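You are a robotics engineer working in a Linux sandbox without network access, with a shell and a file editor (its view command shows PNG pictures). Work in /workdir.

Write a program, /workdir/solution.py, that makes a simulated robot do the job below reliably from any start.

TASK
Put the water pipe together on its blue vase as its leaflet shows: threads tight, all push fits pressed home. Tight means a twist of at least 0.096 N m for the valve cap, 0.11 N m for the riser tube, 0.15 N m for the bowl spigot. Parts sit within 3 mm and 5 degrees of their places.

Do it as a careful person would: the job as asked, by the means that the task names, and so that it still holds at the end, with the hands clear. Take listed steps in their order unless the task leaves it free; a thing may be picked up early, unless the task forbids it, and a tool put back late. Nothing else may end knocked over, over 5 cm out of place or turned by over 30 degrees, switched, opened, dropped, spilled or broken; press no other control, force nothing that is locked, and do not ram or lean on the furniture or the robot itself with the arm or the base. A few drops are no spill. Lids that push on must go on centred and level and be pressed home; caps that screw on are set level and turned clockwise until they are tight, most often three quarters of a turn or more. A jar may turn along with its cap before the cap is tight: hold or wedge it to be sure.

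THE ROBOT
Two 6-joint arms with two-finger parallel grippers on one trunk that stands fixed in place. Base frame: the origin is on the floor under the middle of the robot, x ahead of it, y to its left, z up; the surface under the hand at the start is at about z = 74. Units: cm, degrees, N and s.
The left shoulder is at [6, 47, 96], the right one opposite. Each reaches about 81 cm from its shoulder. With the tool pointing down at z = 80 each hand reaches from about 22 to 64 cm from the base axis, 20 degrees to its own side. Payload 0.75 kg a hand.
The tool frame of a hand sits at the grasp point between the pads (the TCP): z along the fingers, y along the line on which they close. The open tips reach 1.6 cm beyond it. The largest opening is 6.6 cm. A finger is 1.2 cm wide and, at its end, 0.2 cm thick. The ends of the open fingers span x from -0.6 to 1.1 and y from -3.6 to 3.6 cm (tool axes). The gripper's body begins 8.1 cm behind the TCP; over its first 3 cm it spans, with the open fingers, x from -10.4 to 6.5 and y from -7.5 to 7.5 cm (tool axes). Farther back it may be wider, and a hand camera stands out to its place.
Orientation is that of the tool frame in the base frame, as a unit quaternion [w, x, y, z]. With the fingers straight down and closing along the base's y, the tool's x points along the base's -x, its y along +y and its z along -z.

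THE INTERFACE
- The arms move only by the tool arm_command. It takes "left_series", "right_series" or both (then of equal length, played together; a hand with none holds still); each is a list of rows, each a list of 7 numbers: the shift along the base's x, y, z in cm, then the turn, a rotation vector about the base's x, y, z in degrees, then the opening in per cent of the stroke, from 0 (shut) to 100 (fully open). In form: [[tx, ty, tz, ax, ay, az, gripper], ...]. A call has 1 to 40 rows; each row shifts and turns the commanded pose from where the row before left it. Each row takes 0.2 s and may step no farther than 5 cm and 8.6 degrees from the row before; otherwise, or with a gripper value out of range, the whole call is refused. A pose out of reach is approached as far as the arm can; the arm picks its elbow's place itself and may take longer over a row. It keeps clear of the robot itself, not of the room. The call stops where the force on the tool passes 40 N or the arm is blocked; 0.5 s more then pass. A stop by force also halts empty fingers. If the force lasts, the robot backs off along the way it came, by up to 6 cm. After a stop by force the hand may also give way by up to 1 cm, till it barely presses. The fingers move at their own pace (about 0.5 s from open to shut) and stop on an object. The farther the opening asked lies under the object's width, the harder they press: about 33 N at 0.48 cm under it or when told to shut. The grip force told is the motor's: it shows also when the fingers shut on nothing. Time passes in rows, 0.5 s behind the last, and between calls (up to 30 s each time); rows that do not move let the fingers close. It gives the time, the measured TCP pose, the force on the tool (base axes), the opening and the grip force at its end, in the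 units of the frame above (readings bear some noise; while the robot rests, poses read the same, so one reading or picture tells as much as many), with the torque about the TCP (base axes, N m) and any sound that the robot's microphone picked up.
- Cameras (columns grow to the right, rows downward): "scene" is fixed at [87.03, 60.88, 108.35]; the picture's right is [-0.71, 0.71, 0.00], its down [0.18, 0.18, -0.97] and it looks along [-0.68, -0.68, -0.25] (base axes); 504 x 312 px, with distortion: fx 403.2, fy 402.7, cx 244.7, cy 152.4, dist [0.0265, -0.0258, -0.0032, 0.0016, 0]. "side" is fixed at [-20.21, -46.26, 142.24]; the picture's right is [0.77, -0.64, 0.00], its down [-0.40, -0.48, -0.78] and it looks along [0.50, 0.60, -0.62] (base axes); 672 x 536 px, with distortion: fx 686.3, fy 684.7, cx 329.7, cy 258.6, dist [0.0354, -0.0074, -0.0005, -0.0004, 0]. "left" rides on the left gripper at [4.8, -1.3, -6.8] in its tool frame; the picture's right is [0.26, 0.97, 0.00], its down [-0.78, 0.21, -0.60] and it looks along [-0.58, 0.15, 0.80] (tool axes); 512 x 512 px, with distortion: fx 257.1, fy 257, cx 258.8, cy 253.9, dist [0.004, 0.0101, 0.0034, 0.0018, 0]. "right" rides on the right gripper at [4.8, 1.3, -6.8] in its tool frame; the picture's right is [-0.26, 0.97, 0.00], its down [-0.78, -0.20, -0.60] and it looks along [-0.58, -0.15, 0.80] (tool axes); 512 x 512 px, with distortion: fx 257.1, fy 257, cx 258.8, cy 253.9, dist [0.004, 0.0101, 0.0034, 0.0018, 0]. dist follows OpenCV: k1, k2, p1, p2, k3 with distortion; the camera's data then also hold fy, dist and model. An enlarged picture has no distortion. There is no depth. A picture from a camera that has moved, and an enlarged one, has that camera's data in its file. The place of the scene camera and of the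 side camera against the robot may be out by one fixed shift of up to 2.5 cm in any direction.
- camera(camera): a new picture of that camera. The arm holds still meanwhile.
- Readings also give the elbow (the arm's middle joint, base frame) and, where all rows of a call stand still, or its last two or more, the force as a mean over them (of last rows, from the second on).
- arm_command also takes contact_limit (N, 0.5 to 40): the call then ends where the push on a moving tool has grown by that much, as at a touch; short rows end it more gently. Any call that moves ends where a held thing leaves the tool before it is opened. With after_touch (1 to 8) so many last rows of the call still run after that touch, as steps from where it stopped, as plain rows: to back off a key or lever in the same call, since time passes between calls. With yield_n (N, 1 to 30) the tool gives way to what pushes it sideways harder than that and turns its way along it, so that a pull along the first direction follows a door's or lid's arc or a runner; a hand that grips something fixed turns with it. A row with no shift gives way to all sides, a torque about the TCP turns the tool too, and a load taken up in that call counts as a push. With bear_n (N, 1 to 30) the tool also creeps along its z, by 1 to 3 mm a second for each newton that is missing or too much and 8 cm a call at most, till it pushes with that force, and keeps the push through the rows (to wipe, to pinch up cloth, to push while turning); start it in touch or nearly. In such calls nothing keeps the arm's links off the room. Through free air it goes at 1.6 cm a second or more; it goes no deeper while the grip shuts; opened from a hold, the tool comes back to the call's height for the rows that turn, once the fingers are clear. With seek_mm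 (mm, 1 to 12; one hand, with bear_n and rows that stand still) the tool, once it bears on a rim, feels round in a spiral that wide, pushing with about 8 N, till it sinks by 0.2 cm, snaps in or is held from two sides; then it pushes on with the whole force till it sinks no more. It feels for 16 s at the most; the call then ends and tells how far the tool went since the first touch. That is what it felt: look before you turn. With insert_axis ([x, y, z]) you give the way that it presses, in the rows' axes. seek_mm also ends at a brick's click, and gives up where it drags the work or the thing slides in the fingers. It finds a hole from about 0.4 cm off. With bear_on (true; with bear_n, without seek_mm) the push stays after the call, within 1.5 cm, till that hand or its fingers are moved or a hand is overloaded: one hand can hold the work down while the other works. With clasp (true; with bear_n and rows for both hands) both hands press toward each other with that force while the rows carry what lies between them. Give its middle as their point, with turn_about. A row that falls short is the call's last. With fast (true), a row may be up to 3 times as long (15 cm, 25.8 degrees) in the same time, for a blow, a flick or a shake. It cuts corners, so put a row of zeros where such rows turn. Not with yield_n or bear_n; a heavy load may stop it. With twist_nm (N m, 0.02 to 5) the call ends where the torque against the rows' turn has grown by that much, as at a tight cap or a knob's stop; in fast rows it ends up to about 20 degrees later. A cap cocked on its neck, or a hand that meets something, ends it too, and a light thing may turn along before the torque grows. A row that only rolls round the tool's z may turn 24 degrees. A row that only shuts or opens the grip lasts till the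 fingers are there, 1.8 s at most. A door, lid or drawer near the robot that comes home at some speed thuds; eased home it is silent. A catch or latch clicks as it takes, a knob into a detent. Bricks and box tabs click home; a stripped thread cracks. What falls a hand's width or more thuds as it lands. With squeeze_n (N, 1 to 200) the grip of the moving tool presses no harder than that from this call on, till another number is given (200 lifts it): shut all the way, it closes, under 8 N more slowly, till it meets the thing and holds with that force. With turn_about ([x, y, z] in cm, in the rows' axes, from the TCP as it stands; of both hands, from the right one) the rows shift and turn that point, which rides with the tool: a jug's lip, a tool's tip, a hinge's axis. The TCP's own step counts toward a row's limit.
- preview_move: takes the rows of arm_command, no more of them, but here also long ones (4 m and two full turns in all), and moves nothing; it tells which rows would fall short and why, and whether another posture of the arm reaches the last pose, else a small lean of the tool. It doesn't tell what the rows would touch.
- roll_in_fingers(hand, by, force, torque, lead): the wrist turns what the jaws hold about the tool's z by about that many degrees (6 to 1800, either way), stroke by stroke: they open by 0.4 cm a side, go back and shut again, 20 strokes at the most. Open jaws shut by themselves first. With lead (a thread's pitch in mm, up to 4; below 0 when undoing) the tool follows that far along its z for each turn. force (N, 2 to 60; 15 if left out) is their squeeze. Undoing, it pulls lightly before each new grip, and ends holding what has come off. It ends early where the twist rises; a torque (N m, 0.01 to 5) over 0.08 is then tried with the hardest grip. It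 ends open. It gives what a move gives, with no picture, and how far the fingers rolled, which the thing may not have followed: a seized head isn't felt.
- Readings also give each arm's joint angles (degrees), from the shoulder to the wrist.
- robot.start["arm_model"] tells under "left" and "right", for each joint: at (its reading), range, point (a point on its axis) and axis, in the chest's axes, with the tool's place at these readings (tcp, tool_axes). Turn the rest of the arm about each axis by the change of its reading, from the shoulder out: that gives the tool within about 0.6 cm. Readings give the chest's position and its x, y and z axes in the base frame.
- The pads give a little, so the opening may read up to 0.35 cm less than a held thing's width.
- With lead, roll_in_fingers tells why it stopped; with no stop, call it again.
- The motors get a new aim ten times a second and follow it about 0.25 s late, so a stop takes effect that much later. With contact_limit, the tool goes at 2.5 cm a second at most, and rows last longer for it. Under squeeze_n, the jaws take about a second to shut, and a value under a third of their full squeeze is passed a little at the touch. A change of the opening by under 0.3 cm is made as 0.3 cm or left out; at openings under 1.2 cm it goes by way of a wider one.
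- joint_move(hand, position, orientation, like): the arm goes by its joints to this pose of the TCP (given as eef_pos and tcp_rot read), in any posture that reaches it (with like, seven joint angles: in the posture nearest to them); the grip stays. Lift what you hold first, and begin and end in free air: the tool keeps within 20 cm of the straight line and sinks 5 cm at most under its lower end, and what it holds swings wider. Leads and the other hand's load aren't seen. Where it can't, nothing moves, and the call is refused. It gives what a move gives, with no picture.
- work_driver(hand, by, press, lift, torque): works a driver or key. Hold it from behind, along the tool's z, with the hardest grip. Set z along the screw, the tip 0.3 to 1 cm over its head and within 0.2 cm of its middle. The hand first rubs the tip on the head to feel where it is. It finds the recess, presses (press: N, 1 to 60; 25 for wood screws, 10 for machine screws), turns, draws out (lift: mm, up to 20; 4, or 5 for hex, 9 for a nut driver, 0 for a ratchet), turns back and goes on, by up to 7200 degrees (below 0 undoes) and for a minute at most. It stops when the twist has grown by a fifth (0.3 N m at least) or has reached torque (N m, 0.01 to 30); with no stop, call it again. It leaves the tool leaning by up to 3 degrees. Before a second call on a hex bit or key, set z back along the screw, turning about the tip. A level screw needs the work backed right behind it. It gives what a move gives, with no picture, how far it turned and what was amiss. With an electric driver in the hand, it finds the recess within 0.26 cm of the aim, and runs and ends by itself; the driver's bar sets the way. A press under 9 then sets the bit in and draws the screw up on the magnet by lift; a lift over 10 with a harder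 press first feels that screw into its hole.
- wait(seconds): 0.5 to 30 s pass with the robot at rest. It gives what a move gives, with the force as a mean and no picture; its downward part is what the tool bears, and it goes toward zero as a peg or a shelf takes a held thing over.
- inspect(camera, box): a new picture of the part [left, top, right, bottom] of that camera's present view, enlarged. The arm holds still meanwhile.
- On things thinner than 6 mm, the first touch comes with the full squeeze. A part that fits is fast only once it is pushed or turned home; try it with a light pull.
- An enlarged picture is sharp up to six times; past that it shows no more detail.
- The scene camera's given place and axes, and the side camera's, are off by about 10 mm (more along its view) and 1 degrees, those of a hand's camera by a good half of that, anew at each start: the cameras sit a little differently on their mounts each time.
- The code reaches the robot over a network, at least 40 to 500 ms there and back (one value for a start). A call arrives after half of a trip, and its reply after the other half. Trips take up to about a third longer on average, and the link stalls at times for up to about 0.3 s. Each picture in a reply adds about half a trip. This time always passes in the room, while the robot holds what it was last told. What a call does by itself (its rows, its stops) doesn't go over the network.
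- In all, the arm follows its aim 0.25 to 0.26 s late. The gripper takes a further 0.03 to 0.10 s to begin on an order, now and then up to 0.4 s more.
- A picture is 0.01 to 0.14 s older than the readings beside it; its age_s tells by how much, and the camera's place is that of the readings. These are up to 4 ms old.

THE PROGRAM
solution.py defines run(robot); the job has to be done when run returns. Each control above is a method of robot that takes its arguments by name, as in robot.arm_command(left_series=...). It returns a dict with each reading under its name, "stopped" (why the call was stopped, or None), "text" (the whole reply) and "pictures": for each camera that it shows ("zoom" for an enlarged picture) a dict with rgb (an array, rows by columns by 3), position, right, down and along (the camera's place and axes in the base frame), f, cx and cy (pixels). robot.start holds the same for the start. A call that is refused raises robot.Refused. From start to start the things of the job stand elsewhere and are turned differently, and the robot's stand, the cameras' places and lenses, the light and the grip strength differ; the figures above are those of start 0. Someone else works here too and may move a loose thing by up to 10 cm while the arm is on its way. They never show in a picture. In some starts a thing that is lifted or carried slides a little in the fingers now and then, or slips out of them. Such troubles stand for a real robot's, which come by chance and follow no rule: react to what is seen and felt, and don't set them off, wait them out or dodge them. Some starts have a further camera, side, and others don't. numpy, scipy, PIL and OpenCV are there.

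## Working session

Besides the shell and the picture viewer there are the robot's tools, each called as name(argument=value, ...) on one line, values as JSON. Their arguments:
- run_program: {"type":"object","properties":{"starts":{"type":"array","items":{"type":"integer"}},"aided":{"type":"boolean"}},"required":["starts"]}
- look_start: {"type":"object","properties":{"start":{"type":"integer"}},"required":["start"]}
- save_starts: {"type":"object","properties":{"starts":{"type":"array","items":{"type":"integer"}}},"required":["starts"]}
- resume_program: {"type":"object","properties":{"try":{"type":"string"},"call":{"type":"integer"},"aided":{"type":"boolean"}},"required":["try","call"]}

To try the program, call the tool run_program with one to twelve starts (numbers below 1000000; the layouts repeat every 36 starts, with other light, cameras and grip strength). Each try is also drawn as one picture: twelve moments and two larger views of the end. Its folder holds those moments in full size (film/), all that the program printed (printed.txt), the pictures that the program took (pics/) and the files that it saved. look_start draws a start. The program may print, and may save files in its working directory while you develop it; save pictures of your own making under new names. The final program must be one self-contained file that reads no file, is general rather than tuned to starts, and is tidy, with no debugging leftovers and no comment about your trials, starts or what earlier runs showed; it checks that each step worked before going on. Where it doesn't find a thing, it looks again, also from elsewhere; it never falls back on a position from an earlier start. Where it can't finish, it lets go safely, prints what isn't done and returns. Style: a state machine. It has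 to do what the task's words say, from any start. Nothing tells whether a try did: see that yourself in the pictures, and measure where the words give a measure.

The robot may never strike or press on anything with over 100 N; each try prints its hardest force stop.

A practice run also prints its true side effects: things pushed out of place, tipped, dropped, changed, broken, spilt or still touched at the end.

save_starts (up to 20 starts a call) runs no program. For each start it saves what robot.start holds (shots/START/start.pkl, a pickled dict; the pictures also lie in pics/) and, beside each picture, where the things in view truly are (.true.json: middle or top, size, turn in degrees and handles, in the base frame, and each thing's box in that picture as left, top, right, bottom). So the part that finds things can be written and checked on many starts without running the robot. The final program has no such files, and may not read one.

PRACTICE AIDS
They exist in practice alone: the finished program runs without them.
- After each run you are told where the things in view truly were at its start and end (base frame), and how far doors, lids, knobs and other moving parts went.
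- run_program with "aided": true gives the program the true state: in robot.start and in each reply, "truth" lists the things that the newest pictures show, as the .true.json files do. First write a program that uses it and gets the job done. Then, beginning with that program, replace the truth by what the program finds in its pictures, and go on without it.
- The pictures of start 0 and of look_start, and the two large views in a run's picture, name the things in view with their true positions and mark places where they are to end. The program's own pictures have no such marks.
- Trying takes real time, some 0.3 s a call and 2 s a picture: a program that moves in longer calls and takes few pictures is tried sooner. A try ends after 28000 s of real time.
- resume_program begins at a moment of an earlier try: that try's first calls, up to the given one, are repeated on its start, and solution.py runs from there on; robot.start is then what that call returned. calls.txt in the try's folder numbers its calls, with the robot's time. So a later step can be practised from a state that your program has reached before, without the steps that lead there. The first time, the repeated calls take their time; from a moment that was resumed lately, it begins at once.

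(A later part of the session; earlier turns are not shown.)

```bash
cd /workdir/dev; cat src/g_sight.py; cat mk.sh from.sh ov sm rg d36; cat exp/trace.py
```

```text
# ---------------------------------------------------------------- learning from pictures

WORK_SPACE = np.array([[17.0, -54.0], [82.0, 54.0]])
LONG = ("hub", "riser", "hose spigot")
SURE = 0.28
SYMMETRY = {"hub": 180, "rack": 360, "block": 90}


def resting(name, pose):
    """The pose nearest to this one in which a thing rests firmly on the table."""
    middle, firm = pose @ SHAPES[name].middle, rests(name)[name in ("hub", "hose spigot"):]
    rest = min(firm, key=lambda rest: abs(angle(rest.axis, EZ) - angle(pose.axis, EZ)))
    pose = pose.turned(swing(pose.axis, rot(EZ * (heading(pose.axis) - heading(rest.axis))) @ rest.axis), middle)
    if name == "hub":
        pose = pose.turned(swing(pose.R[:, 0], pose.R[:, 0] * [1, 1, 0]), middle)
    return pose.shifted(EZ * (rest @ SHAPES[name].middle - middle))


class Shot:
    """A picture from a hand's camera, to be used before that arm moves on."""

    def __init__(self, world, arm, box=None):
        self.world, self.arm, self.camera = world, arm, arm.tool.camera
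        self.view = arm.picture(box)

    @classmethod
    def of(cls, world, arm, thing, margin=1.0):
        return cls(world, arm, arm.box_round(thing.middle, thing.shape.radius + margin))

    def blockers(self, *unless):
        inward = self.camera.pose.inv
        return [(shape, inward @ pose) for shape, pose in self.world.solids() if shape not in unless]

    def shows(self, point):
        point = self.camera.pose.inv @ point
        return point[2] > 1 and self.view.holds(self.view.project(point))

    def slopes(self, frame, shape):
        point = frame.pose @ shape.middle
        return twice(self.camera.pose.R.T) @ (frame.slopes(point) - self.camera.slopes(point))

    def match(self, frame, shape, slack=variances([0.06, 0.06, 0.15], 1.0)):
        slopes = self.slopes(frame, shape)
        doubt = 2 * slopes @ self.world.belief.doubt @ slopes.T + slack
        return find(self.view, shape, self.camera.pose.inv @ frame.pose, self.blockers(shape), doubt)

    def tint(self, fit, name):
        """The share of a fitted thing that has the right colour."""
        points = fit.pose @ fit.shape.facing(fit.pose.inv.p)
        points = points[self.view.holds(self.view.project(points)) & ~hidden(points, fit.blockers)]
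        if len(points) < 3:
            return 0.0
        return painted(sample(self.view.colour, self.view.project(points)[None]), PAINT[name]).mean()

    def convinces(self, fit, name):
        """Whether a fit is whole enough to stand for a new find; seen end-on, a long part is like any knob."""
        if fit.share < 0.6 or name in LONG and abs(fit.pose.axis @ unit(fit.pose.p)) > 0.93 and fit.score < 0.55:
            return False
        return fit.weakest() > (0.25 if name in LONG else 0.38) and self.tint(fit, name) > 0.3

    def below(self, uv, height):
        """The point at this height that a pixel shows."""
        camera = self.camera.pose
        ray = self.view.ray(uv) @ camera.R.T
        return camera.p + ray * (height - camera.p[2]) / np.minimum(ray[..., 2:], -0.05)

    def beside(self, solids):
        """The pixels that look at the work space and show none of these placed shapes."""
        w, h = self.view.size
        spots = self.below(np.stack(np.meshgrid(np.arange(2, w, 4), np.arange(2, h, 4)), -1), TABLE + 2)
        mask = ((spots[..., :2] > WORK_SPACE[0]) & (spots[..., :2] < WORK_SPACE[1])).all(-1)
        mask = cv2.resize(mask.astype(np.uint8), (w, h))
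        for shape, pose in solids:
            for solid in shape.solids:
                points = pose @ solid.corners
                if (points[:, 2] > 0.8).sum() > 2:
                    points[:, 2] = np.maximum(points[:, 2], 0.8)
                    corners = cv2.convexHull(self.view.project(points).astype(np.int32))
                    cv2.fillConvexPoly(mask, corners, 0)
                    cv2.polylines(mask, [corners], True, 0, 9)
        return mask > 0

    def patches(self, paint, radius, mask):
        """The pixels at the middles of patches of about this colour and size."""
        colour = self.view.colour
        here = painted(colour, paint) & mask
        if paint == "steel":
            shine = np.log(colour[..., 2] + 0.3)
            streaked = cv2.dilate(abs(shine - cv2.GaussianBlur(shine, (0, 0), 3)), np.ones((5, 5), np.uint8)) > 0.07
            here = streaked & (cv2.erode(here.astype(np.uint8), np.ones((7, 7), np.uint8)) > 0)
        if paint == "white":
            here &= colour[..., 2] > 1.2
        here = pooled(here.astype(np.float32), 4)
        size = 0.2 * radius * self.view.f / (self.camera.pose.p[2] - TABLE)
        strength = cv2.GaussianBlur(here, (0, 0), 0.6 * size) - cv2.GaussianBlur(here, (0, 0), 1.8 * size)
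        found = []
        while strength.max() > 0.07 and len(found) < 5:
            v, u = np.unravel_index(strength.argmax(), strength.shape)
            found.append(np.array([4 * u + 2, 4 * v + 2]))
            cv2.circle(strength, (int(u), int(v)), int(1.3 * size) + 2, 0, -1)
        return found

    def guesses(self, name, uv, reach, fallen):
        """How well each way of resting near this pixel suits the picture, as (score, name, pose in the room)."""
        shape, camera, found = SHAPES[name], self.camera.pose, []
        blockers = self.blockers(shape)
        props = [blocker for blocker in blockers if blocker[0] in (SHAPES["rack"], SHAPES["block"])]
        for rest in rests(name)[:None if fallen else 2 if name in LONG else 1]:
            middles = np.array([self.below(uv, (rest @ shape.middle)[2] + rise) for rise in (0, 0.7, 2.3)])
            spot = middles[hidden(camera.inv @ (middles - 0.4 * EZ), props).argmin()] - rest @ shape.middle
            upright = abs(rest.axis[2]) > 0.99
            for yaw in range(0, SYMMETRY.get(name, 1) if upright else 360, 15 if shape.radius > 3.5 else 30):
                pose = camera.inv @ Pose(rot(EZ * yaw), spot) @ rest
                if yaw == 0:
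                    near = [blocker for blocker in blockers if in_line(shape, pose, *blocker)]
                score, pose = search(self.view, shape, pose, reach, near)[0]
                found.append((score, name, camera @ pose))
        return sorted(found, key=first, reverse=True)

    def sheet(self):
        """The pose of the leaflet, as a sheet brighter than all round it, and how many cm of its border agree."""
        shine = cv2.dilate(self.view.tone.min(2), np.ones((3, 3), np.uint8))
        paper = cv2.dilate(painted(self.view.colour, "paper").astype(np.uint8), np.ones((5, 5), np.uint8))
        rays = self.view.ray(np.stack(np.meshgrid(*map(np.arange, self.view.size // 8)), -1).reshape(-1, 2) * 8 + 4)
        free = ~hidden(20 * rays, self.blockers()[:4]).reshape(self.view.size[::-1] // 8)
        foot, top = SHAPES["leaflet"].corners[[0, 4]] * [1, 0, 1]
        up, long = unit(top - foot), norm(top - foot)
        border = [(foot + y * EY + s * long * up, up * (2 * s - 1)) for y in range(-18, 19, 4) for s in (0, 1)]
        border += [(foot + 21 * s * EY + h * up, s * EY) for h in range(3, 30, 4) for s in (1, -1)]
        points = np.array([[point - 0.6 * out, point + 0.9 * out] for point, out in border])
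        spots = np.stack(np.meshgrid(np.arange(58, 88, 0.8), np.arange(-32, 18, 1.0), [TABLE]), -1).reshape(-1, 3)
        found = []
        for yaw in range(-14, 15, 2):
            uv = self.view.project(self.camera.pose.inv @ (points @ rot(EZ * yaw).T + spots[:, None, None]))
            u, v = np.moveaxis(np.clip(uv, 0, self.view.size - 1).astype(int), -1, 0)
            agree = np.clip((shine[v, u] @ [1, -1]) / 10, 0, 1) * paper[v, u][..., 0] - 0.5
            length = 8 * (agree * (self.view.holds(uv) & free[v // 8, u // 8]).all(-1)).sum(1)
            found.append((length.max(), Pose(rot(EZ * yaw), spots[length.argmax()])))
        return max(found, key=first)

    def absorb(self, frame, fit, limit=35.0):
        """Corrects the belief by a fit, unless the two are too much at odds."""
        middle = fit.pose @ fit.shape.middle
        flaw = variances(0.015, 200 if fit.shape is SHAPES["ball"] else min(1.0, 2.0 / fit.shape.radius))
        squashed = any(arm.held is frame and "seal" in frame.name for arm in self.world.arms)
        flaw[:3, :3] += np.outer(middle, middle) * ((0.06 if squashed else 0.012) / min(fit.shape.radius, 4.0)) ** 2
        for coarseness in (30.0, 1.0):
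            slopes = fit.root @ self.slopes(frame, fit.shape)
            miss = -fit.misfit(self.camera.pose.inv @ frame.pose)
            noise = coarseness * (1 + (0.52 / fit.score) ** 7) * (np.eye(6) + fit.root @ flaw @ fit.root.T)
            if coarseness > 1:
                fit.surprise = self.world.belief.surprise(slopes, miss, noise / 15)
                if fit.surprise > limit:
                    return False
            self.world.belief.learn(slopes, miss, noise)
        return True


class Chart:
    """What the pictures have shown of the table top, in squares of 1 cm."""

    def __init__(self):
        x, y = np.meshgrid(*(np.arange(low, high + 1) for low, high in WORK_SPACE.T), indexing="ij")
        self.spots = np.stack([x, y, np.full(x.shape, TABLE)], -1)
        self.seen, self.bare, self.searched = np.zeros((3, *x.shape))

    def add(self, shot):
        points = shot.camera.pose.inv @ self.spots
        uv = shot.view.project(points)
        seen = shot.view.holds(uv) & (sample(shot.beside(shot.blockers()).astype(np.float32), uv) > 0.5)
        seen = seen * np.clip((60 - norm(points, axis=-1)) / 20, 0, 1)
        self.seen += seen
        self.searched += seen
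        self.bare += seen * (sample(shot.view.colour, uv)[..., 1] < 0.22)

    def wipe(self, spot, radius):
        stale = (norm((self.spots - spot)[..., :2], axis=-1) < radius) & (self.bare < 0.1 * self.seen)
        self.seen[stale] = 0

    def away(self, squares):
        """For each square, the distance to the nearest of these."""
        return ndimage.distance_transform_edt(~squares) if squares.any() else np.full(squares.shape, 99.0)

    def clutter(self):
        """Squares on which something other than the table or a known thing was seen."""
        return ndimage.binary_opening((self.seen > 0.3) & (self.bare < 0.1 * self.seen), np.ones((2, 2)))

    def read(self, values, points):
        return ndimage.map_coordinates(values, np.moveaxis(points[..., :2] - WORK_SPACE[0], -1, 0), order=1, mode="nearest")


class World:
    def __init__(self, robot):
        self.belief, self.chart, self.sounds = Belief(), Chart(), collections.Counter()
        self.arms = [Arm(robot, self.belief, self.sounds, hand) for hand in HANDS]
        self.arms[0].other, self.arms[1].other = self.arms[::-1]
        self.things = {name: Thing(self.belief, name) for name in SHAPES}

    def known(self):
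        return [thing for thing in self.things.values() if thing.known]

    def solids(self):
        hands = [(shape, arm.tool.pose) for arm in self.arms for shape in fingers(round(arm.width, 2))]
        return hands + [(thing.shape, thing.pose) for thing in self.known()]

    def pin(self, thing, pose, shift, turn, limit=20.0):
        """Learns that a thing has a pose, along those of the room's axes for which the deviation is small."""
        slopes, noise = thing.slopes(thing.middle), variances(shift, turn)
        miss = difference(pose, thing.pose, thing.pivot)
        if self.belief.surprise(slopes, miss, noise) < limit:
            self.belief.learn(slopes, miss, noise)

    def settle(self, thing, slack=1.0):
        """Learns that a thing rests on the table, if it seems to."""
        pose = resting(thing.name, thing.pose)
        upright = abs(pose.axis[2]) > 0.99
        rack = self.things["rack"]
        if thing.name != "ball" and (upright or rack.known and norm(rack.middle - thing.middle) > 13):
            self.pin(thing, pose, slack * np.array([9, 9, 0.03 if upright else 0.08]),
                     slack * np.array([0.2, 0.2, 90]) if upright else 90, limit=14.0)

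    def relax(self):
        """Lets newer pictures count for more than older ones."""
        for arm in self.arms:
            arm.tool.relax(0.004)
        for thing in self.known():
            if not thing.parent:
                thing.loosen(variances(0.05, 0.4))

    def doubt_between(self, frame, other, point):
        slopes = frame.slopes(point) - other.slopes(point)
        return slopes @ self.belief.doubt @ slopes.T

    def check(self, shot, thing, mover=None, least=0.36):
        """Looks for a thing where it should be: the fit if it is there, None if it is out of sight, else False.

        The mover is the frame that takes the blame if the thing shows clearly better a little way off.
        """
        fit = shot.match(thing, thing.shape)
        if fit.share < (0.15 if fit.score > 0.65 else 0.3) and fit.outline.length < 10:
            return None
        if mover and fit.score < 0.62:
            moved = shot.match(thing, thing.shape, variances(0.5, 6.0))
            if moved.score > max(fit.score + 0.12, 0.5) and moved.share > max(0.8 * fit.share, 0.3):
                fit = moved
                mover.jostle()
        if 0.36 <= fit.score < least:
            return None
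        patchy = thing.name in LONG and not thing.parent and fit.weakest() < 0.4 * fit.score
        seen = fit.score >= least and not patchy and shot.tint(fit, thing.name) >= 0.25
        if seen and not shot.absorb(thing, fit):
            if mover and fit.score > 0.55:
                mover.jostle()
            seen = shot.absorb(thing, fit)
        if not seen:
            return False if fit.share > 0.6 or fit.outline.length > 10 and fit.score < 0.25 else None
        sight = unit(shot.camera.pose.p - thing.middle)
        if all(angle(sight, other) > 15 for other in thing.sightings):
            thing.sightings.append(sight)
            thing.trust += fit.score - 0.3
        return fit

    def review(self, shot):
        """Checks the known things in a picture, and forgets those that are missed more often than seen."""
        for thing in sorted(self.known(), key=lambda thing: -thing.shape.radius):
            if thing.name in PAINT and shot.shows(thing.middle):
                seen = thing.trust > SURE and self.check(shot, thing)
                if seen is False and not thing.parent and self.check(Shot.of(self, shot.arm, thing), thing) is False:
                    thing.trust = min(thing.trust - 0.25, SURE)

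    def scan(self, shot, paints, fallen):
        """Looks in a picture for the missing things of these colours."""
        for paint in paints:
            for name in PAINTS[paint][3]:
                if self.things[name].trust > SURE or name == "block" and not self.things["rack"].known:
                    continue
                mask = shot.beside(shot.blockers(*[SHAPES["rack"], SHAPES["block"]] * (paint in ("red", "steel") or fallen)))
                radius = min(SHAPES[name].radius, 5.0)
                leads = [shot.guesses(name, uv, 1.0 + 0.6 * radius, fallen)[0] for uv in shot.patches(paint, radius, mask)]
                for score, _, pose in sorted(leads, key=first, reverse=True)[:2]:
                    if score > (0.27 if name in LONG else 0.33) and self.things[name].trust <= SURE:
                        self.identify(shot.arm, name, pose, fallen)

    def identify(self, arm, name, pose, fallen):
        """Takes a close picture of what may be a missing thing, and weighs it against the others of its colour."""
        spot = pose @ SHAPES[name].middle
        shot = Shot(self, arm, arm.box_round(spot, SHAPES[name].radius + 1.2))
        camera = shot.camera.pose
        uv, fits = shot.view.project(camera.inv @ spot), []
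        doubt = twice(camera.R.T) @ variances([0.5, 0.5, 0.9], 5.0) @ twice(camera.R)
        for rival in PAINTS[PAINT[name]][3]:
            shape = SHAPES[rival]
            if self.things[rival].trust > SURE and norm(self.things[rival].middle - spot) > shape.radius:
                continue
            guesses = shot.guesses(rival, uv, 1.0 + abs(shape.radius - SHAPES[name].radius), fallen or shape.radius < 2.5)
            for score, _, guess in guesses[:2]:
                for spin in (0, 180) if rival == "hub" else (0,):
                    if score > max(0.26, guesses[0][0] - 0.08):
                        fit = find(shot.view, shape, camera.inv @ guess @ Pose(rot(EZ * spin)), shot.blockers(shape), doubt)
                        if shot.convinces(fit, rival):
                            odd = guess.axis[2] < 0.7 and rival not in LONG and not fallen
                            fits.append(((fit.score - 0.25 - 0.08 * odd) * fit.outline.length ** 0.4, rival, fit))
        if fits:
            _, name, fit = max(fits, key=first)
            if fit.score > 0.44 and fit.score - 0.3 > self.things[name].trust:
                self.admit(shot, self.things[name], fit)

    def reconsider(self, arm, thing, fit):
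        """Takes a loose thing to lie in some other way if that suits a close picture clearly better."""
        trust, thing.trust = thing.trust, fit.score - 0.2
        self.identify(arm, thing.name, thing.pose, True)
        thing.trust = trust

    def admit(self, shot, thing, fit):
        pose = shot.camera.pose @ fit.pose
        if thing.name == "ball" or thing.name == "bead" and pose.axis[2] < 0:
            pose = pose.turned(swing(pose.axis, EZ if thing.name == "ball" else -pose.axis), pose @ thing.pivot)
        thing.put(spun_like(pose, thing.pose) if thing.shape.round else pose, variances(4.0, 12.0))
        thing.trust, thing.sightings = fit.score - 0.3, [unit(shot.camera.pose.p - thing.middle)]
        shot.absorb(thing, fit)
        if thing.trust > SURE:
            self.settle(thing, 8.0)
        else:
            thing.loosen(variances(0.4, 4.0))
        self.chart.wipe(thing.middle, thing.shape.radius + 0.6 * thing.shape.height)

    def seek_leaflet(self, arm):
        length, pose = Shot(self, arm).sheet()
        leaflet = self.things["leaflet"]
        if (length - 25) / 70 > leaflet.trust:
            leaflet.put(pose, variances(1.0, 2.0))
            leaflet.trust = (length - 25) / 70
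#!/bin/bash
# mk.sh [exp]: build solution.py from src (+ tracing and an experiment)
cd /workdir/dev
if [ -z "$1" ]; then cat src/*.py > ../solution.py; else cat src/*.py exp/trace.py exp/$1.py > ../solution.py; fi
python3 -m py_compile ../solution.py && wc -l ../solution.py
#!/bin/bash
# from.sh [run/ck_file [state]]: traced job from a checkpoint (or from the start)
cd /workdir/dev
if [ -z "$1" ]; then A=None; else A="'$1'"; fi
if [ -z "$2" ]; then echo "def run(robot): traced(*begin(robot,$A))" > exp/go.py
else echo "def run(robot): j,_=begin(robot,$A); traced(j,j.$2)" > exp/go.py; fi; ./mk.sh go
#!/bin/bash
# ov run: last state and troubles of each start
for d in /workdir/runs/$1_start*; do echo "== ${d##*start}: $(grep STATE $d/log.txt | tail -1)"; grep "PRINT\|Error" $d/log.txt | sed -e 's/PRINT //; s/ (the readings are from after the stop)//; s/The \(.*\) took a twist of/\1/' | cut -c1-${W:-130}; done
#!/bin/bash
# sm run [pattern]: event summary
W=${W:-160} /workdir/dev/lg "$1" "${2:-.}" | grep "PRINT\|CONFIRM\|ERRAND\|HOLD\|IDLE\|STROKE [0-9].[0-9][0-9]\|TINT\|heard\|STOP\|Error\|File\|STATE \(fini\|give\|make\|offer\|set_\)" | sed -e 's/\[[^]]*\] F /F/' -e 's/ w [0-9. ]*{/ {/'
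#!/bin/bash
# rg run from to: log lines of a call range
W=${W:-160} /workdir/dev/lg "$1" | awk -v a=$2 -v b=$3 '$1+0>=a && $1+0<=b'
#!/bin/bash
# d36 [starts]: dry runs, two at a time
cd /workdir/dev; echo ${@:-$(seq 0 35)} | xargs -n 3 -P 2 python3 dry36.py > /tmp/a.txt 2>&1; sort -n /tmp/a.txt | cut -c1-230


# ---- development tracing (not part of the final program)
import resource, pickle, time, os, sys, traceback
cv2.setNumThreads(1); resource.setrlimit(resource.RLIMIT_CPU,(1200,1200))
np.set_printoptions(precision=2,suppress=True,linewidth=220)
NAME={'water pipe vase':'vase','large white seal':'white seal','water pipe hub':'hub','valve ball':'ball','small black seal':'black seal','valve cap':'valve cap','hose spigot':'hose spigot','riser tube':'riser','brass collar':'collar','green stem bead':'bead','coal dish':'dish','bowl spigot':'bowl spigot','orange bowl seal':'orange seal','clay pipe head':'head','coal lid':'lid'}
J=[None]
class T: noise=0; pipe=[]; f=None; n=0; t=0; truth={}; fresh={}; pics=0; last=None
def log(*a):
    if T.f is None: T.f=open('log.txt','w')
    print(T.n,*[round(float(x),2) if isinstance(x,(float,np.floating)) else x for x in a],file=T.f,flush=True)
USUAL=('eef_pos','tcp_rot','force','torque','width','angles','elbow','chest','time','text','pictures','truth','stopped','joints allow','stops so far')
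class Spy:
    def __init__(s,robot): s.robot=robot; s.start=robot.start; s.Refused=robot.Refused
    def __getattr__(s,name):
        def call(**k):
            r=getattr(s.robot,name)(**k); T.n+=1; T.t=r.get('time',T.t)
            if r.get('truth'): T.fresh={NAME[t['name']]:t for t in r['truth'] if t['name'] in NAME}; T.truth.update(T.fresh)
            if name not in('camera','inspect'):
                T.last=r; h=k.get('hand') or ('left' if 'left_series' in k else 'right')
                log('   .',name[:4],h[0],len(k.get(h+'_series',[])),{a:b for a,b in k.items() if 'series' not in a and a!='hand'} or '',np.array(r[h+'_eef_pos']),'F',np.array(r[h+'_force']),'Mz',r[h+'_wrist_torque'][2],'w',r[h+'_width'],r[h+'_grip_force'],r['stopped'] or '',{a:b for a,b in r.items() if not any(u in a for u in USUAL)} or '')
            if r.get('heard'): T.noise=2
            if T.noise and name in('camera','inspect') and T.fresh: T.noise-=1; log('  Z',*[f"{n[:5]} {t['foot_top_z'][0]}/{t['centre'][2]}/{t['foot_top_z'][1]}" for n,t in T.fresh.items() if t['centre'][2]>82])
            return r
        return call
def overlay(fit,text,size=300):
    view,shape,pose=fit.view,fit.shape,fit.pose
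    uv=view.project(pose@shape.corners); lo,hi=np.maximum(uv.min(0),0),np.minimum(uv.max(0),view.size); s=max((hi-lo).max()*1.3,20); c=(lo+hi)/2; k=size/s
    M=np.array([[k,0,size/2-k*c[0]],[0,k,size/2-k*c[1]]]); im=cv2.warpAffine(view.rgb,M,(size,size),flags=cv2.INTER_CUBIC)
    if hasattr(fit,'agreement') and len(fit.agreement)==len(fit.outline.uv):
        for (u,v),a in zip(fit.outline.uv*k+M[:,2],fit.agreement): cv2.circle(im,(int(u*16),int(v*16)),10,(0,255,0) if a>.35 else (255,0,0),-1,cv2.LINE_AA,4)
    im=np.ascontiguousarray(im[::-1,::-1,::-1]); cv2.putText(im,text,(3,14),0,.45,(0,255,255),1)
    T.pics+=1; cv2.imwrite(f'fit_{T.n:04d}_{T.pics:04d}_{text.split(":")[0].replace(" ","_")}.jpg',im)
def after(cls,name):
    def wrap_(hook):
        old=getattr(cls,name)
        def new(*a,**k): r=old(*a,**k); hook(r,*a,**k); return r
        new.__name__=name; setattr(cls,name,new)
    return wrap_
def told(th):
    t=T.fresh.get(th.name)
    return f"{th.middle} t{angle(th.pose.axis,EZ):.1f}"+(f" loc {th.local.p}" if th.parent else '')+(f" TRUE {t['centre']} t{t['tilt']} y{t['yaw']:.0f}" if t else '')
@after(Shot,'match')
def _(fit,shot,frame,shape,*a):
    if not a: T.fit=fit
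@after(World,'check')
def _(r,world,shot,th,*a,**k):
    f=r or T.fit
    if f is not T.fit: log('  MOVED',th.name,T.fit.score)
    if r is None and f.share<.15: return
    if th.base.name=='vase' and th is not J[0].newest and r is not False and sys._getframe(2).f_code.co_name in('<listcomp>','look_at_pipe'):
        T.pipe.append(f"{th.name[:3]}{'' if r else '?'}{int(f.score*100)}"+(f"!{f.surprise:.0f}" if getattr(f,'surprise',0)>8 else '')); return
    if T.pipe:
        h=world.things['hub']; h=h if h.parent and h is not J[0].newest else world.things['vase']; t=T.fresh.get(h.name) or T.fresh.get('vase')
        log('  pipe',*T.pipe,h.middle[:2],f"{heading(h.pose.R[:,0]):.0f}",*((t['centre'],t['yaw'],f"t{t['tilt']}") if t else ())); T.pipe=[]
    if not QUIET[0] or r is False: 
        log('  check',shot.arm.hand[0],th.name,'ok' if r else r,f.score,f.share,round(getattr(f,'surprise',-1)),told(th)); overlay(f,f'{th.name}: {T.n} {f.score:.2f} {"ok" if r else r}')
QUIET=[0]
_review=World.review
def review(w,s): QUIET[0]=1; _review(w,s); QUIET[0]=0
World.review=review
@after(World,'admit')
def _(r,world,shot,th,fit): log('  FOUND',shot.arm.hand[0],th.name,fit.score,'weak',fit.weakest(),told(th)); overlay(fit,f'found {th.name}: {T.n} {fit.score:.2f}')
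@after(Planner,'turning')
def _(r,job,step):
    if r[2]: log('HOLD',r[2].cost,r[2].grip.pose@PINCH,r[2].grip.pose.axis,len(r[1]))
@after(Job,'in_place')
def _(r,job,step,arm): log('CONFIRM',step.name,bool(r),job.height(step),angle(job.things[step.name].local.axis,EZ),job.unsnapped())
@after(Shot,'sheet')
def _(r,shot): log('  sheet',r[0],r[1].p,heading(r[1].R[:,0]))
class Saver(pickle.Pickler):
    def persistent_id(s,o):
        if isinstance(o,Spy): return ('robot',0)
        if isinstance(o,type) and globals().get(o.__name__) is o: return ('cls',o.__name__)
        if isinstance(o,Shape): return ('shape',[k for k in SHAPES if SHAPES[k] is o][0])
        if isinstance(o,Step): return ('step',STEPS.index(o))
def save(job,state):
    with open(f'ck_{T.n:04d}_{state}.pkl','wb') as f: Saver(f).dump((job,state,T.n))
def load(path,robot):
    class L(pickle.Unpickler):
        def find_class(s,m,n): return getattr(robot,'Refused',Trouble) if n=='Refused' else super().find_class(m,n)
        def persistent_load(s,i): return {'robot':lambda k:robot,'cls':globals().get,'shape':SHAPES.get,'step':STEPS.__getitem__}[i[0]](i[1])
    job,state,T.n=L(open(path,'rb')).load()
    for k,v in dict(mishaps=(Trouble,),ready=job.__dict__.get('site') is None,states=0,bumps=[],pressed=[],mended=job.world.sounds['pop'],checks=collections.Counter()).items(): job.__dict__.setdefault(k,v)
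    if job.__dict__.get('site') is None: job.site=job.things['vase'].pose.p
    if not hasattr(job.world,'sounds'):
        done=[s for s in STEPS if s not in job.todo]; job.presses=0; job.target=None; job.worker=job.arms[0]
        job.world.sounds=job.arms[0].sounds=job.arms[1].sounds=collections.Counter(snap=sum(bool(s.press) for s in done))
        for s in done: job.attach(s,0,.015,.25)
        if done: job.things['vase'].jostle(.5)
    return job,state
@after(Arm,'glide')
def _(r,arm,pose,*a,**k):
  if T.f is not sys.stdout: T.f.seek(T.f.tell()-1); print(' miss',(10*(arm.tool.pose@PINCH-pose@PINCH)).round(1),file=T.f)
def traced(job,state,stop=None):
    J[0]=job
    while state:
        log('STATE',state.__name__,job.todo[0].name if job.todo else '',f'{T.t:.0f}s cpu {time.process_time():.0f} {resource.getrusage(0).ru_maxrss>>10}M'); save(job,state.__name__)
        if stop and stop(job,state.__name__): return
        try: state=job.attempt(state)
        except Exception: log(traceback.format_exc()); return
        e=job.errand
        if state and state.__name__ in('take','offer','fit','set_down','tug') and e and e.cost<np.inf: log('ERRAND',e.arm.hand,e.thing.name,e.cost,'fit' if job.arrive.__name__=='fit' and not e.onward else e.goal.p,(e.grip.pose@PINCH)[::2],'tilts',angle((e.start@e.grip.pose).axis,-EZ),angle((e.goal@e.grip.pose).axis,-EZ))
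def begin(robot,ck=None,stop=None):
    robot=Spy(robot)
    if ck: job,state=load('/workdir/runs/'+ck,robot); job.robot=robot
    else:
        job,state=Job(robot),'survey'
        for a in job.arms: a.lens.rgb=None
    return job,getattr(job,state)
_play=Arm.play
def play(arm,aims,pace,**k):
    a,m,t=arm.aim.copy(),arm.tool.motors.copy(),T.t; r=_play(arm,aims,pace,**k)
    with open('moves.pk','ab') as f: pickle.dump((T.n,arm.hand,t,T.t,a,np.array(aims),m,arm.tool.motors.copy(),arm.sense.copy(),arm.lag(m),arm.lag(arm.tool.motors),sys._getframe(1).f_code.co_name,sys._getframe(1).f_locals.get('free')),f)
    return r
Arm.play=play
Arm.steadies=False; Arm.failures=[]; Job.tries=Job.carries=0
import builtins
def print(*a,**k):
    if 'file' not in k and sys.exc_info()[0] not in (None,Trouble): log('Error',traceback.format_exc())
    if 'file' not in k and T.f is not sys.stdout: log('PRINT',*a)
    else: builtins.print(*a,**k)
```

```bash
cd /workdir/dev; cat src/c_parts.py; cat ck.py; cat ed.py; ./ov 042 | cut -c1-200
```

```text
# ---------------------------------------------------------------- the kit (cm; z runs up each part as it is fitted)

S = SOFT
PORT = 4.11
TIP = 1.6
PINCH = np.array([0.3, 0.0, 1.2])
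TABLE = 74.0
SHAPES = {
    "vase": Shape(Lathe([(0, 0), (5.05, 0), (5.89, 0.85, S), (6.02, 2.7, S), (5.35, 5.0, S), (3.74, 6.98, S),
                         (2.635, 8.61), (2.635, 10.5), (2.195, 10.5), (2.15, 10.2, S), (2.15, 8.0, S), (0, 8.0)],
                        marks=[(6.02, 1.98), (6.05, 2.62)])),
    "white seal": Shape(Lathe([(1.7, 0), (2.05, 0), (2.125, 0.2, S), (2.125, 1.6), (2.65, 1.6), (2.65, 2.5),
                               (1.8, 2.5), (1.7, 2.2, S)])),
    "hub": Shape(Lathe([(0, 0), (0.5, 0), (0.598, 0.2, S), (0.598, 6.68), (1.5, 6.68), (1.69, 7.08, S), (1.69, 8.5),
                        (2.44, 8.5), (2.595, 8.66), (2.595, 10.6), (0.39, 10.6), (0.39, 11.35, S), (0.3, 11.45),
                        (0, 11.45)]),
                 block((-5.37, 5.37), (-1.2, 1.2), (9.02, 10.59), 0.12),
                 Lathe([(0, 10.6), (0.89, 10.6), (0.89, 11.92), (0.7, 11.92), (0.7, 10.7, S), (0, 10.7)], (-PORT, 0)),
                 Lathe([(0, 10.6), (1.15, 10.6), (1.15, 12.11), (0.9, 12.11), (0.9, 10.7, S), (0, 10.7)], (PORT, 0))),
    "ball": Shape(Lathe([(0.6 * math.sin(a), 0.6 - 0.6 * math.cos(a), S) for a in np.linspace(0, math.pi, 13)])),
    "black seal": Shape(Lathe([(0.5, 0), (0.75, 0), (0.812, 0.2, S), (0.812, 1.0), (1.148, 1.0), (1.148, 1.8),
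                               (0.612, 1.8), (0.5, 1.5, S)])),
    "valve cap": Shape(Lathe([(0, 1.3), (0.86, 1.3, S), (0.86, 0.15, S), (0.96, 0), (1.29, 0), (1.29, 1.8),
                              (1.095, 2.0), (0, 2.0)])),
    "hose spigot": Shape(Lathe([(0, 0), (0.39, 0), (0.49, 0.23, S), (0.49, 1.3), (0.8, 1.3), (0.94, 1.44), (0.94, 2.36),
                                (0.8, 2.5), (0.66, 2.5), (0.66, 3.81, S), (0.48, 4.1), (0, 4.1)],
                               marks=[(0.685, z) for z in (2.89, 3.09, 3.39, 3.59)])),
    "riser": Shape(Lathe([(0, 0.9), (0.4, 0.9, S), (0.4, 0.2, S), (0.5, 0), (1.396, 0), (1.396, 1.5), (0.496, 1.5),
                          (0.496, 7.39, S), (0.39, 7.51), (0.39, 8.25, S), (0.28, 8.4), (0, 8.4)])),
    "collar": Shape(Lathe([(0.53, 0), (1.783, 0), (1.783, 0.31, S), (1.095, 2.6), (0.53, 2.6)])),
    "bead": Shape(Lathe([(0.54, 0.2, S), (0.63, 0), (1.08, 0), (1.76, 0.7, S), (1.91, 1.5, S), (1.76, 2.3, S),
                         (1.08, 3.0), (0.63, 3.0), (0.54, 2.8, S)])),
    "dish": Shape(Lathe([(0.54, 0), (4.98, 0), (5.99, 1.59), (5.72, 1.59), (4.79, 0.26), (0.54, 0.26)])),
    "bowl spigot": Shape(Lathe([(0, 0.9), (0.4, 0.9, S), (0.4, 0.2, S), (0.5, 0), (1.348, 0), (1.348, 1.3), (0.79, 1.3),
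                                (0.79, 2.6, S), (0.694, 2.8), (0, 2.8)], marks=[(0.393, 2.81)])),
    "orange seal": Shape(Lathe([(0.815, 0), (1.597, 0), (1.597, 0.79), (1.177, 0.79), (1.177, 1.68, S), (1.08, 2.0),
                                (0.815, 2.0)])),
    "head": Shape(Lathe([(0, 0), (1.787, 0), (1.787, 1.77, S), (1.688, 2.4), (2.687, 3.8), (2.687, 5.2), (2.228, 5.2),
                         (2.228, 3.7), (0, 3.7)])),
    "lid": Shape(Lathe([(0, 0), (2.05, 0), (2.05, 0.65), (2.8, 0.65), (2.8, 0.95), (1.73, 1.58, S), (0.4, 1.62),
                        (0.4, 2.09), (0.57, 2.09), (0.885, 2.39), (0.885, 2.98), (0.6, 3.29), (0, 3.29)])),
    "rack": Shape(block((-2.48, 2.48), (-8.5, 8.5), (0, 0.7)), block((2.48, 5.65), (-2.4, 2.4), (0, 0.7)),
                  block((5.65, 10.47), (-2.41, 2.41), (0, 8.75)), peg(1.76, (8.65, 8.75), (8.06, 0)),
                  peg(0.7, (0.7, 2.2)), peg(0.3, (0.7, 1.88), (0, 6.27)), peg(0.3, (0.7, 1.88), (0, -6.27))),
    "block": Shape(block((-2.0, 2.0), (-2.0, 2.0), (0, 2.0)), peg(0.55, (1.9, 2.0))),
    "leaflet": Shape(Hull([(x, y, z) for x, z in ((-7.7, 0), (-7.2, 0), (7.6, 26.5), (8.1, 26.5)) for y in (-21, 21)])),
}

FIXTURES = ("rack", "block", "leaflet")
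WEIGHTS = {"vase": 5.0, "hub": 2.0, "dish": 1.0, "head": 0.8}
BALANCE = {"hub": 9.2 * EZ}

# Ranges of hue, saturation and brightness against the table, and the things that show them.
PAINTS = {
    "blue": ((190, 225), (0.25, 1.0), (0.2, 3.0), ["vase"]),
    "wood": ((24, 34), (0.3, 0.75), (0.3, 3.0), ["rack", "block"]),
    "clay": ((10, 19), (0.45, 0.85), (0.25, 3.0), ["head"]),
    "green": ((120, 165), (0.2, 1.0), (0.2, 3.0), ["bead"]),
    "orange": ((17, 25), (0.58, 1.0), (0.25, 3.0), ["orange seal"]),
    "red": ((-8, 10), (0.5, 1.0), (0.3, 3.0), ["ball"]),
    "brass": ((33, 55), (0.3, 1.0), (0.25, 3.0), ["collar", "bowl spigot", "valve cap"]),
    "white": ((-60, 300), (0.0, 0.22), (0.45, 4.0), ["white seal"]),
    "paper": ((-60, 300), (0.0, 0.25), (1.1, 9.0), []),
    "steel": ((-60, 300), (0.0, 0.14), (0.0, 4.0), ["dish", "hub", "lid", "riser", "hose spigot"]),
    "black": ((-60, 300), (0.0, 0.25), (0.0, 0.5), ["black seal"]),
}
PAINT = {name: paint for paint, (*_, names) in PAINTS.items() for name in names}


def painted(colour, paint):
    low, high = np.array(PAINTS[paint][:3]).T
    return ((colour >= low) & (colour <= high)).all(-1)


@functools.lru_cache(None)
def rests(name):
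    """The ways in which a thing can rest on the table, as poses with its middle above the origin."""
    shape = SHAPES[name]
    points = shape.surface(0.1 if shape.radius < 5 else 0.25)[0]
    leans = [np.eye(3)]
    if name == "hub":
        leans += [rot(EY * 90) @ rot(EZ * spin) for spin in (90, 73, 107)] + [rot(EY * 180)]
        leans += [rot(EY * 138) @ rot(EZ * 90)]
    elif name not in FIXTURES + ("ball", "vase"):
        corners = np.vstack([shape.solids[0].profile, shape.solids[0].profile * [-1, 1]])
        hull, weight = ConvexHull(corners), np.array([0, points[:, 2].mean()])
        for (a, b), (nr, nz, _) in zip(corners[hull.simplices], hull.equations):
            if nr > -1e-6 and nz > -0.99 and norm(b - a) > 0.6 and -0.3 < unit(b - a) @ (weight - a) < norm(b - a) + 0.3:
                leans.append(swing([nr, 0, nz], -EZ))
    return [Pose(R, [*-(R @ shape.middle)[:2], TABLE - (points @ R[2]).min()]) for R in leans]


@functools.lru_cache(40)
def fingers(width):
    """The fingers at this opening, in the tool's frame: their wedge-shaped ends, and their roots."""
    tip = [(x, y, TIP) for x in (-0.16, 0.82) for y in (0, 0.155)]
    waist = [(-1.85, 0.46, -3.07), (-1.95, 2.22, -3.07), (1.74, 0.51, -3.07), (1.74, 2.24, -3.07)]
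    root = [(x, y, z) for x, z in [(-1.9, -2.9), (1.75, -2.9), (2.4, -3.9), (2.7, -4.7), (-2.7, -5.3), (2.1, -7.3),
                                   (-2.1, -7.3)] for y in (0.25 - 0.07 * z, 2.5 if z < -3 else 2.2)]
    return [Shape(*(Hull([(x, side * (width / 2 + y), z) for x, y, z in corners], crease=179) for side in (1, -1)))
            for corners in (tip + waist, root)]


RAIL = block((-2.4, 2.4), (-7.5, 7.5), (-9.7, -7.3))
HAND = Shape(RAIL, block((-3.2, 2.6), (-3, 3), (-22, -9.7)), block((-10.4, -3.2), (-2.2, 2.2), (-14.2, -10)),
             block((2.4, 6.5), (-2.3, 2.3), (-8.8, -6.3)))
import glob,os,sys,time
os.environ.setdefault('OPENBLAS_NUM_THREADS','1')
for _f in sorted(glob.glob('/workdir/dev/src/*.py'))+['/workdir/dev/exp/trace.py']: exec(compile(open(_f).read(),_f,'exec'))
T.f=sys.stdout
def job_of(p): return load('/workdir/runs/'+p,None)[0]
import json
def load_pic(path):
    p=json.load(open(path[:-4]+'.json')); p={k:(np.array(v) if isinstance(v,list) else v) for k,v in p.items()}
    p['rgb']=cv2.imread(path)[...,::-1].copy(); return p
def shot_of(job,hand,path):
    class R:
        def inspect(s,**k): return {'pictures':{'zoom':load_pic('/workdir/runs/'+path)}}
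    arm=job.arms[hand]; arm.robot=R(); v=View.of(load_pic('/workdir/runs/'+path)); t=v.pose@arm.tool.mount.inv
    arm.tool.follow(arm.model.inverse(t.R,t.p)[0]); return Shot(job.world,arm,[0])
def draw(view,shape,pose,im=None,col=(0,255,0),blockers=()):
    if im is None: im=view.rgb.copy()
    for u,v in Outline(view,shape,pose,blockers,5).uv: cv2.circle(im,(int(u*16),int(v*16)),12,col,-1,cv2.LINE_AA,4)
    return im
def sub(f,a,b,n=1):
    f='/workdir/dev/'+(f if '/' in f else 'src/'+[x for x in __import__('os').listdir('/workdir/dev/src') if x.startswith(f+'_')][0])
    s=open(f).read(); assert s.count(a)>=1,(f,a); assert n==0 or s.count(a)==1,('many',a); open(f,'w').write(s.replace(a,b))
== 100: 1257 STATE finish  2772s cpu 445 279M
511 valve cap 0.18 N m.
818 riser 0.21 N m.
830 In 'take': the collar was not seen where it should be.
1108 bowl spigot 0.38 N m.
1259 The water pipe is put together.
== 102: 1385 STATE finish  2846s cpu 467 279M
567 valve cap 0.20 N m.
676 In 'fit': the left hand met something on its way.
919 riser 0.19 N m.
1202 bowl spigot 0.24 N m.
1387 The water pipe is put together.
== 75: 1164 STATE finish  2162s cpu 395 278M
448 valve cap 0.20 N m.
741 riser 0.42 N m.
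1030 bowl spigot 0.41 N m.
1166 The water pipe is put together.
== 81: 1288 STATE finish  2589s cpu 406 305M
267 In 'take': the fingers closed to 0.0 cm at the ball.
273 In 'take': the ball was not seen where it should be.
283 In 'choose': no way was found to bring the ball to its place.
522 valve cap 0.16 N m.
824 riser 0.27 N m.
1116 bowl spigot 0.45 N m.
1291 The water pipe is put together.
== 87: 1357 STATE finish  2652s cpu 414 308M
509 valve cap 0.19 N m.
617 In 'fit': the left hand met something on its way.
661 In 'fit': the riser did not go in.
857 riser 0.26 N m.
898 The riser sits in its place, but one of the push fits was not heard to snap home.
1187 bowl spigot 0.31 N m.
1359 The water pipe is put together.
== 88: 834 STATE finish hose spigot 1847s cpu 368 276M
200 In 'set_down': the right arm was stopped: stopped in row 5 (right hand): the held thing left the tool; the commanded pose is n
227 In 'take': the vase is not where it was.
686 valve cap 0.23 N m.
716 In 'choose': no way was found to bring the hose spigot to its place.
734 In 'choose': no way was found to bring the hose spigot to its place.
747 In 'choose': no way was found to bring the hose spigot to its place.
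821 In 'choose': no way was found to bring the hose spigot to its place.
834 In 'choose': no way was found to bring the hose spigot to its place.
836 Not done: hose spigot, riser, collar, bead, dish, bowl spigot, orange seal, head, lid
== 90: 1278 STATE finish  2666s cpu 468 308M
481 valve cap 0.27 N m.
595 In 'fit': the riser did not go in.
824 riser 0.21 N m.
1103 bowl spigot 0.28 N m.
1280 The water pipe is put together.
== 91: 1303 STATE finish collar 2562s cpu 459 285M
624 valve cap 0.25 N m.
728 In 'fit': the left hand met something on its way.
950 riser 0.30 N m.
981 In 'take': the fingers closed to 0.0 cm at the collar.
1012 In 'fit': the left hand met something on its way.
1018 In 'fit': the collar was not seen where it should be.
1022 In 'fit': the collar slipped out of the left hand.
1094 In 'choose': the collar was not found.
1159 In 'choose': the collar was not found.
1226 In 'choose': the collar was not found.
1303 In 'choose': the collar was not found.
1305 Not done: collar, bead, dish, bowl spigot, orange seal, head, lid
== 96: 1223 STATE finish  2453s cpu 363 291M
449 valve cap 0.19 N m.
744 riser 0.31 N m.
866 In 'take': the left arm was stopped: stopped in row 4 (left hand): the force on the tool passed its limit at 61 N; the command
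1038 bowl spigot 0.43 N m.
1225 The water pipe is put together.
== 98: 1259 STATE finish  2244s cpu 378 313M
519 valve cap 0.33 N m.
841 riser 0.36 N m.
1111 bowl spigot 0.33 N m.
1261 The water pipe is put together.
== 99: 475 STATE finish hub 896s cpu 331 235M
117 In 'take': the vase slipped out of the right hand.
142 In 'take': the vase slipped out of the right hand.
239 In 'choose': no way was found to bring the hub to its place.
274 In 'choose': no way was found to bring the hub to its place.
341 In 'choose': no way was found to bring the hub to its place.
406 In 'choose': no way was found to bring the hub to its place.
475 In 'choose': no way was found to bring the hub to its place.
477 Not done: hub, ball, black seal, valve cap, hose spigot, riser, collar, bead, dish, bowl spigot, orange seal, head, lid
```

```bash
cd /workdir/dev; W=190 ./sm 042_start99 | head -40; ls ../runs/042_start99 | grep -v fit_ | head -60; ls ../runs/042_start99/pics | wc -l; cat tv.py
```

```text
93 STATE make_site white seal 127s cpu 56 224M
93 ERRAND right valve cap 3.48 [33. 3. 74.3] [0. 1.4] tilts 12.03 12.0
102 ERRAND right valve cap 1.85 [33. 3. 74.3] [-0.05 1.43] tilts 11.96 12.25
102 STATE set_down white seal 144s cpu 58 224M
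109 STATE make_site white seal 156s cpu 58 224M
109 ERRAND right vase 3.89 [41. -13. 74.] [0. 9.4] tilts 23.63 24.0
117 r 7 F[-2.7 -2.7 -0.2] w 0.0 26.2 STOP 7: the held thing left the tool 
117 PRINT In 'take': the vase slipped out of the right hand.
133 STATE make_site white seal 226s cpu 78 224M
133 ERRAND right vase 4.72 [41. -13. 74.] [0. 9.4] tilts 24.0 24.0
142 r 7 F[-2.8 -1.2 -0.3] w 0.0 19.8 STOP 7: the held thing left the tool 
142 PRINT In 'take': the vase slipped out of the right hand.
157 STATE make_site white seal 290s cpu 87 224M
157 ERRAND right vase 4.86 [41. -13. 74.] [0. 9.4] tilts 23.68 24.0
167 ERRAND right vase 1.81 [41. -13. 74.] [-0.06 9.42] tilts 23.1 23.81
167 STATE set_down white seal 308s cpu 90 224M
174 STATE make_site white seal 322s cpu 92 224M
174 ERRAND left white seal 4.57 [34. 9. 74.3] [2.18 2.15] tilts 23.97 24.0
183 ERRAND left white seal 2.04 [34. 9. 74.3] [2.15 2.21] tilts 23.77 23.66
183 STATE set_down white seal 339s cpu 94 224M
190 ERRAND right white seal 4.95 fit [2.18 2.15] tilts 23.99 23.93
200 ERRAND right white seal 2.94 fit [2.13 2.23] tilts 24.42 24.23
229 r 5 F[3.6 3.1 19.3] {'heard': 'snap'}
236 CONFIRM white seal False 0.13 0.25 0
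239 CONFIRM white seal True 0.08 0.76 0
239 PRINT In 'choose': no way was found to bring the hub to its place.
274 PRINT In 'choose': no way was found to bring the hub to its place.
341 PRINT In 'choose': no way was found to bring the hub to its place.
406 PRINT In 'choose': no way was found to bring the hub to its place.
475 PRINT In 'choose': no way was found to bring the hub to its place.
475 STATE give_up hub 896s cpu 331 235M
475 STATE finish hub 896s cpu 331 235M
477 PRINT Not done: hub ball black seal valve cap hose spigot riser collar bead dish bowl spigot orange seal head lid
calls.txt
ck_0000_survey.pkl
ck_0093_arrange.pkl
ck_0093_choose.pkl
ck_0093_make_site.pkl
ck_0093_take.pkl
ck_0102_carry.pkl
ck_0102_set_down.pkl
ck_0109_choose.pkl
ck_0109_make_site.pkl
ck_0109_take.pkl
ck_0117_recover.pkl
ck_0119_choose.pkl
ck_0133_make_site.pkl
ck_0133_take.pkl
ck_0142_recover.pkl
ck_0144_choose.pkl
ck_0157_make_site.pkl
ck_0157_take.pkl
ck_0167_carry.pkl
ck_0167_set_down.pkl
ck_0174_choose.pkl
ck_0174_make_site.pkl
ck_0174_take.pkl
ck_0183_carry.pkl
ck_0183_set_down.pkl
ck_0190_choose.pkl
ck_0190_take.pkl
ck_0200_carry.pkl
ck_0200_fit.pkl
ck_0221_choose.pkl
ck_0221_fasten.pkl
ck_0221_press.pkl
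ck_0234_confirm.pkl
ck_0239_choose.pkl
ck_0239_recover.pkl
ck_0274_choose.pkl
ck_0274_recover.pkl
ck_0341_choose.pkl
ck_0341_recover.pkl
ck_0406_choose.pkl
ck_0406_recover.pkl
ck_0475_finish.pkl
ck_0475_give_up.pkl
film
film.png
log.txt
moves.pk
pics
printed.txt
solution.py
658
"""tv.py run/ck ...: top views"""
from upto import *
def ck(run,n):
    f=[f for f in sorted(glob.glob(f'/workdir/runs/{run}/ck_*'),key=os.path.getmtime) if int(f.split('ck_')[1][:4])<=n][-1]
    j=job_of(f[14:]); j.robot=R(); dry.JJ=J[0]=j; return j
if __name__=='__main__':
    ims=[]
    for a in sys.argv[1:]:
        j=ck(a.split(':')[0],int(a.split(':')[1])); im=top(j,k=6)
        for p in j.chart.spots[j.chart.clutter()]: cv2.circle(im,(int((55-p[1])*6),int((85-p[0])*6)),1,(200,0,200),-1)
        ims.append(im)
    ims+=[0*im]*(len(ims)%2); cv2.imwrite('/tmp/t.png',np.vstack([np.hstack(ims[i:i+2]) for i in range(0,len(ims),2)]))
def pics(run):
    import settle; return {c:f[:-4]+'png' for c,f in settle.pics(f'/workdir/runs/{run}/')[1].items()}
def crops(run,pt,r,lo,hi,n=6,size=220):
    out=[]
    for c,f in pics(run).items():
        if lo<=c<=hi:
            p=json.load(open(f[:-4]+'.json')); A=np.array([p['right'],p['down'],p['along']]); x=A@(np.array(pt)-p['position'])
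            if x[2]<3: continue
            uv=p['f']*x[:2]/x[2]+[p['cx'],p['cy']]; k=size/(2*r*p['f']/x[2]); im=cv2.imread(f)
            if (uv>20).all() and (uv<np.array(im.shape[1::-1])-20).all():
                im=cv2.warpAffine(im,np.array([[k,0,size/2-k*uv[0]],[0,k,size/2-k*uv[1]]]),(size,size))[::-1,::-1].copy(); cv2.putText(im,str(c),(3,14),0,.5,(0,255,255),1); out.append(im)
    print(len(out),'views'); out=out[::max(1,len(out)//n)][:n]
    return np.hstack(out+[np.zeros((size,size,3),np.uint8)]*(n-len(out)))
```

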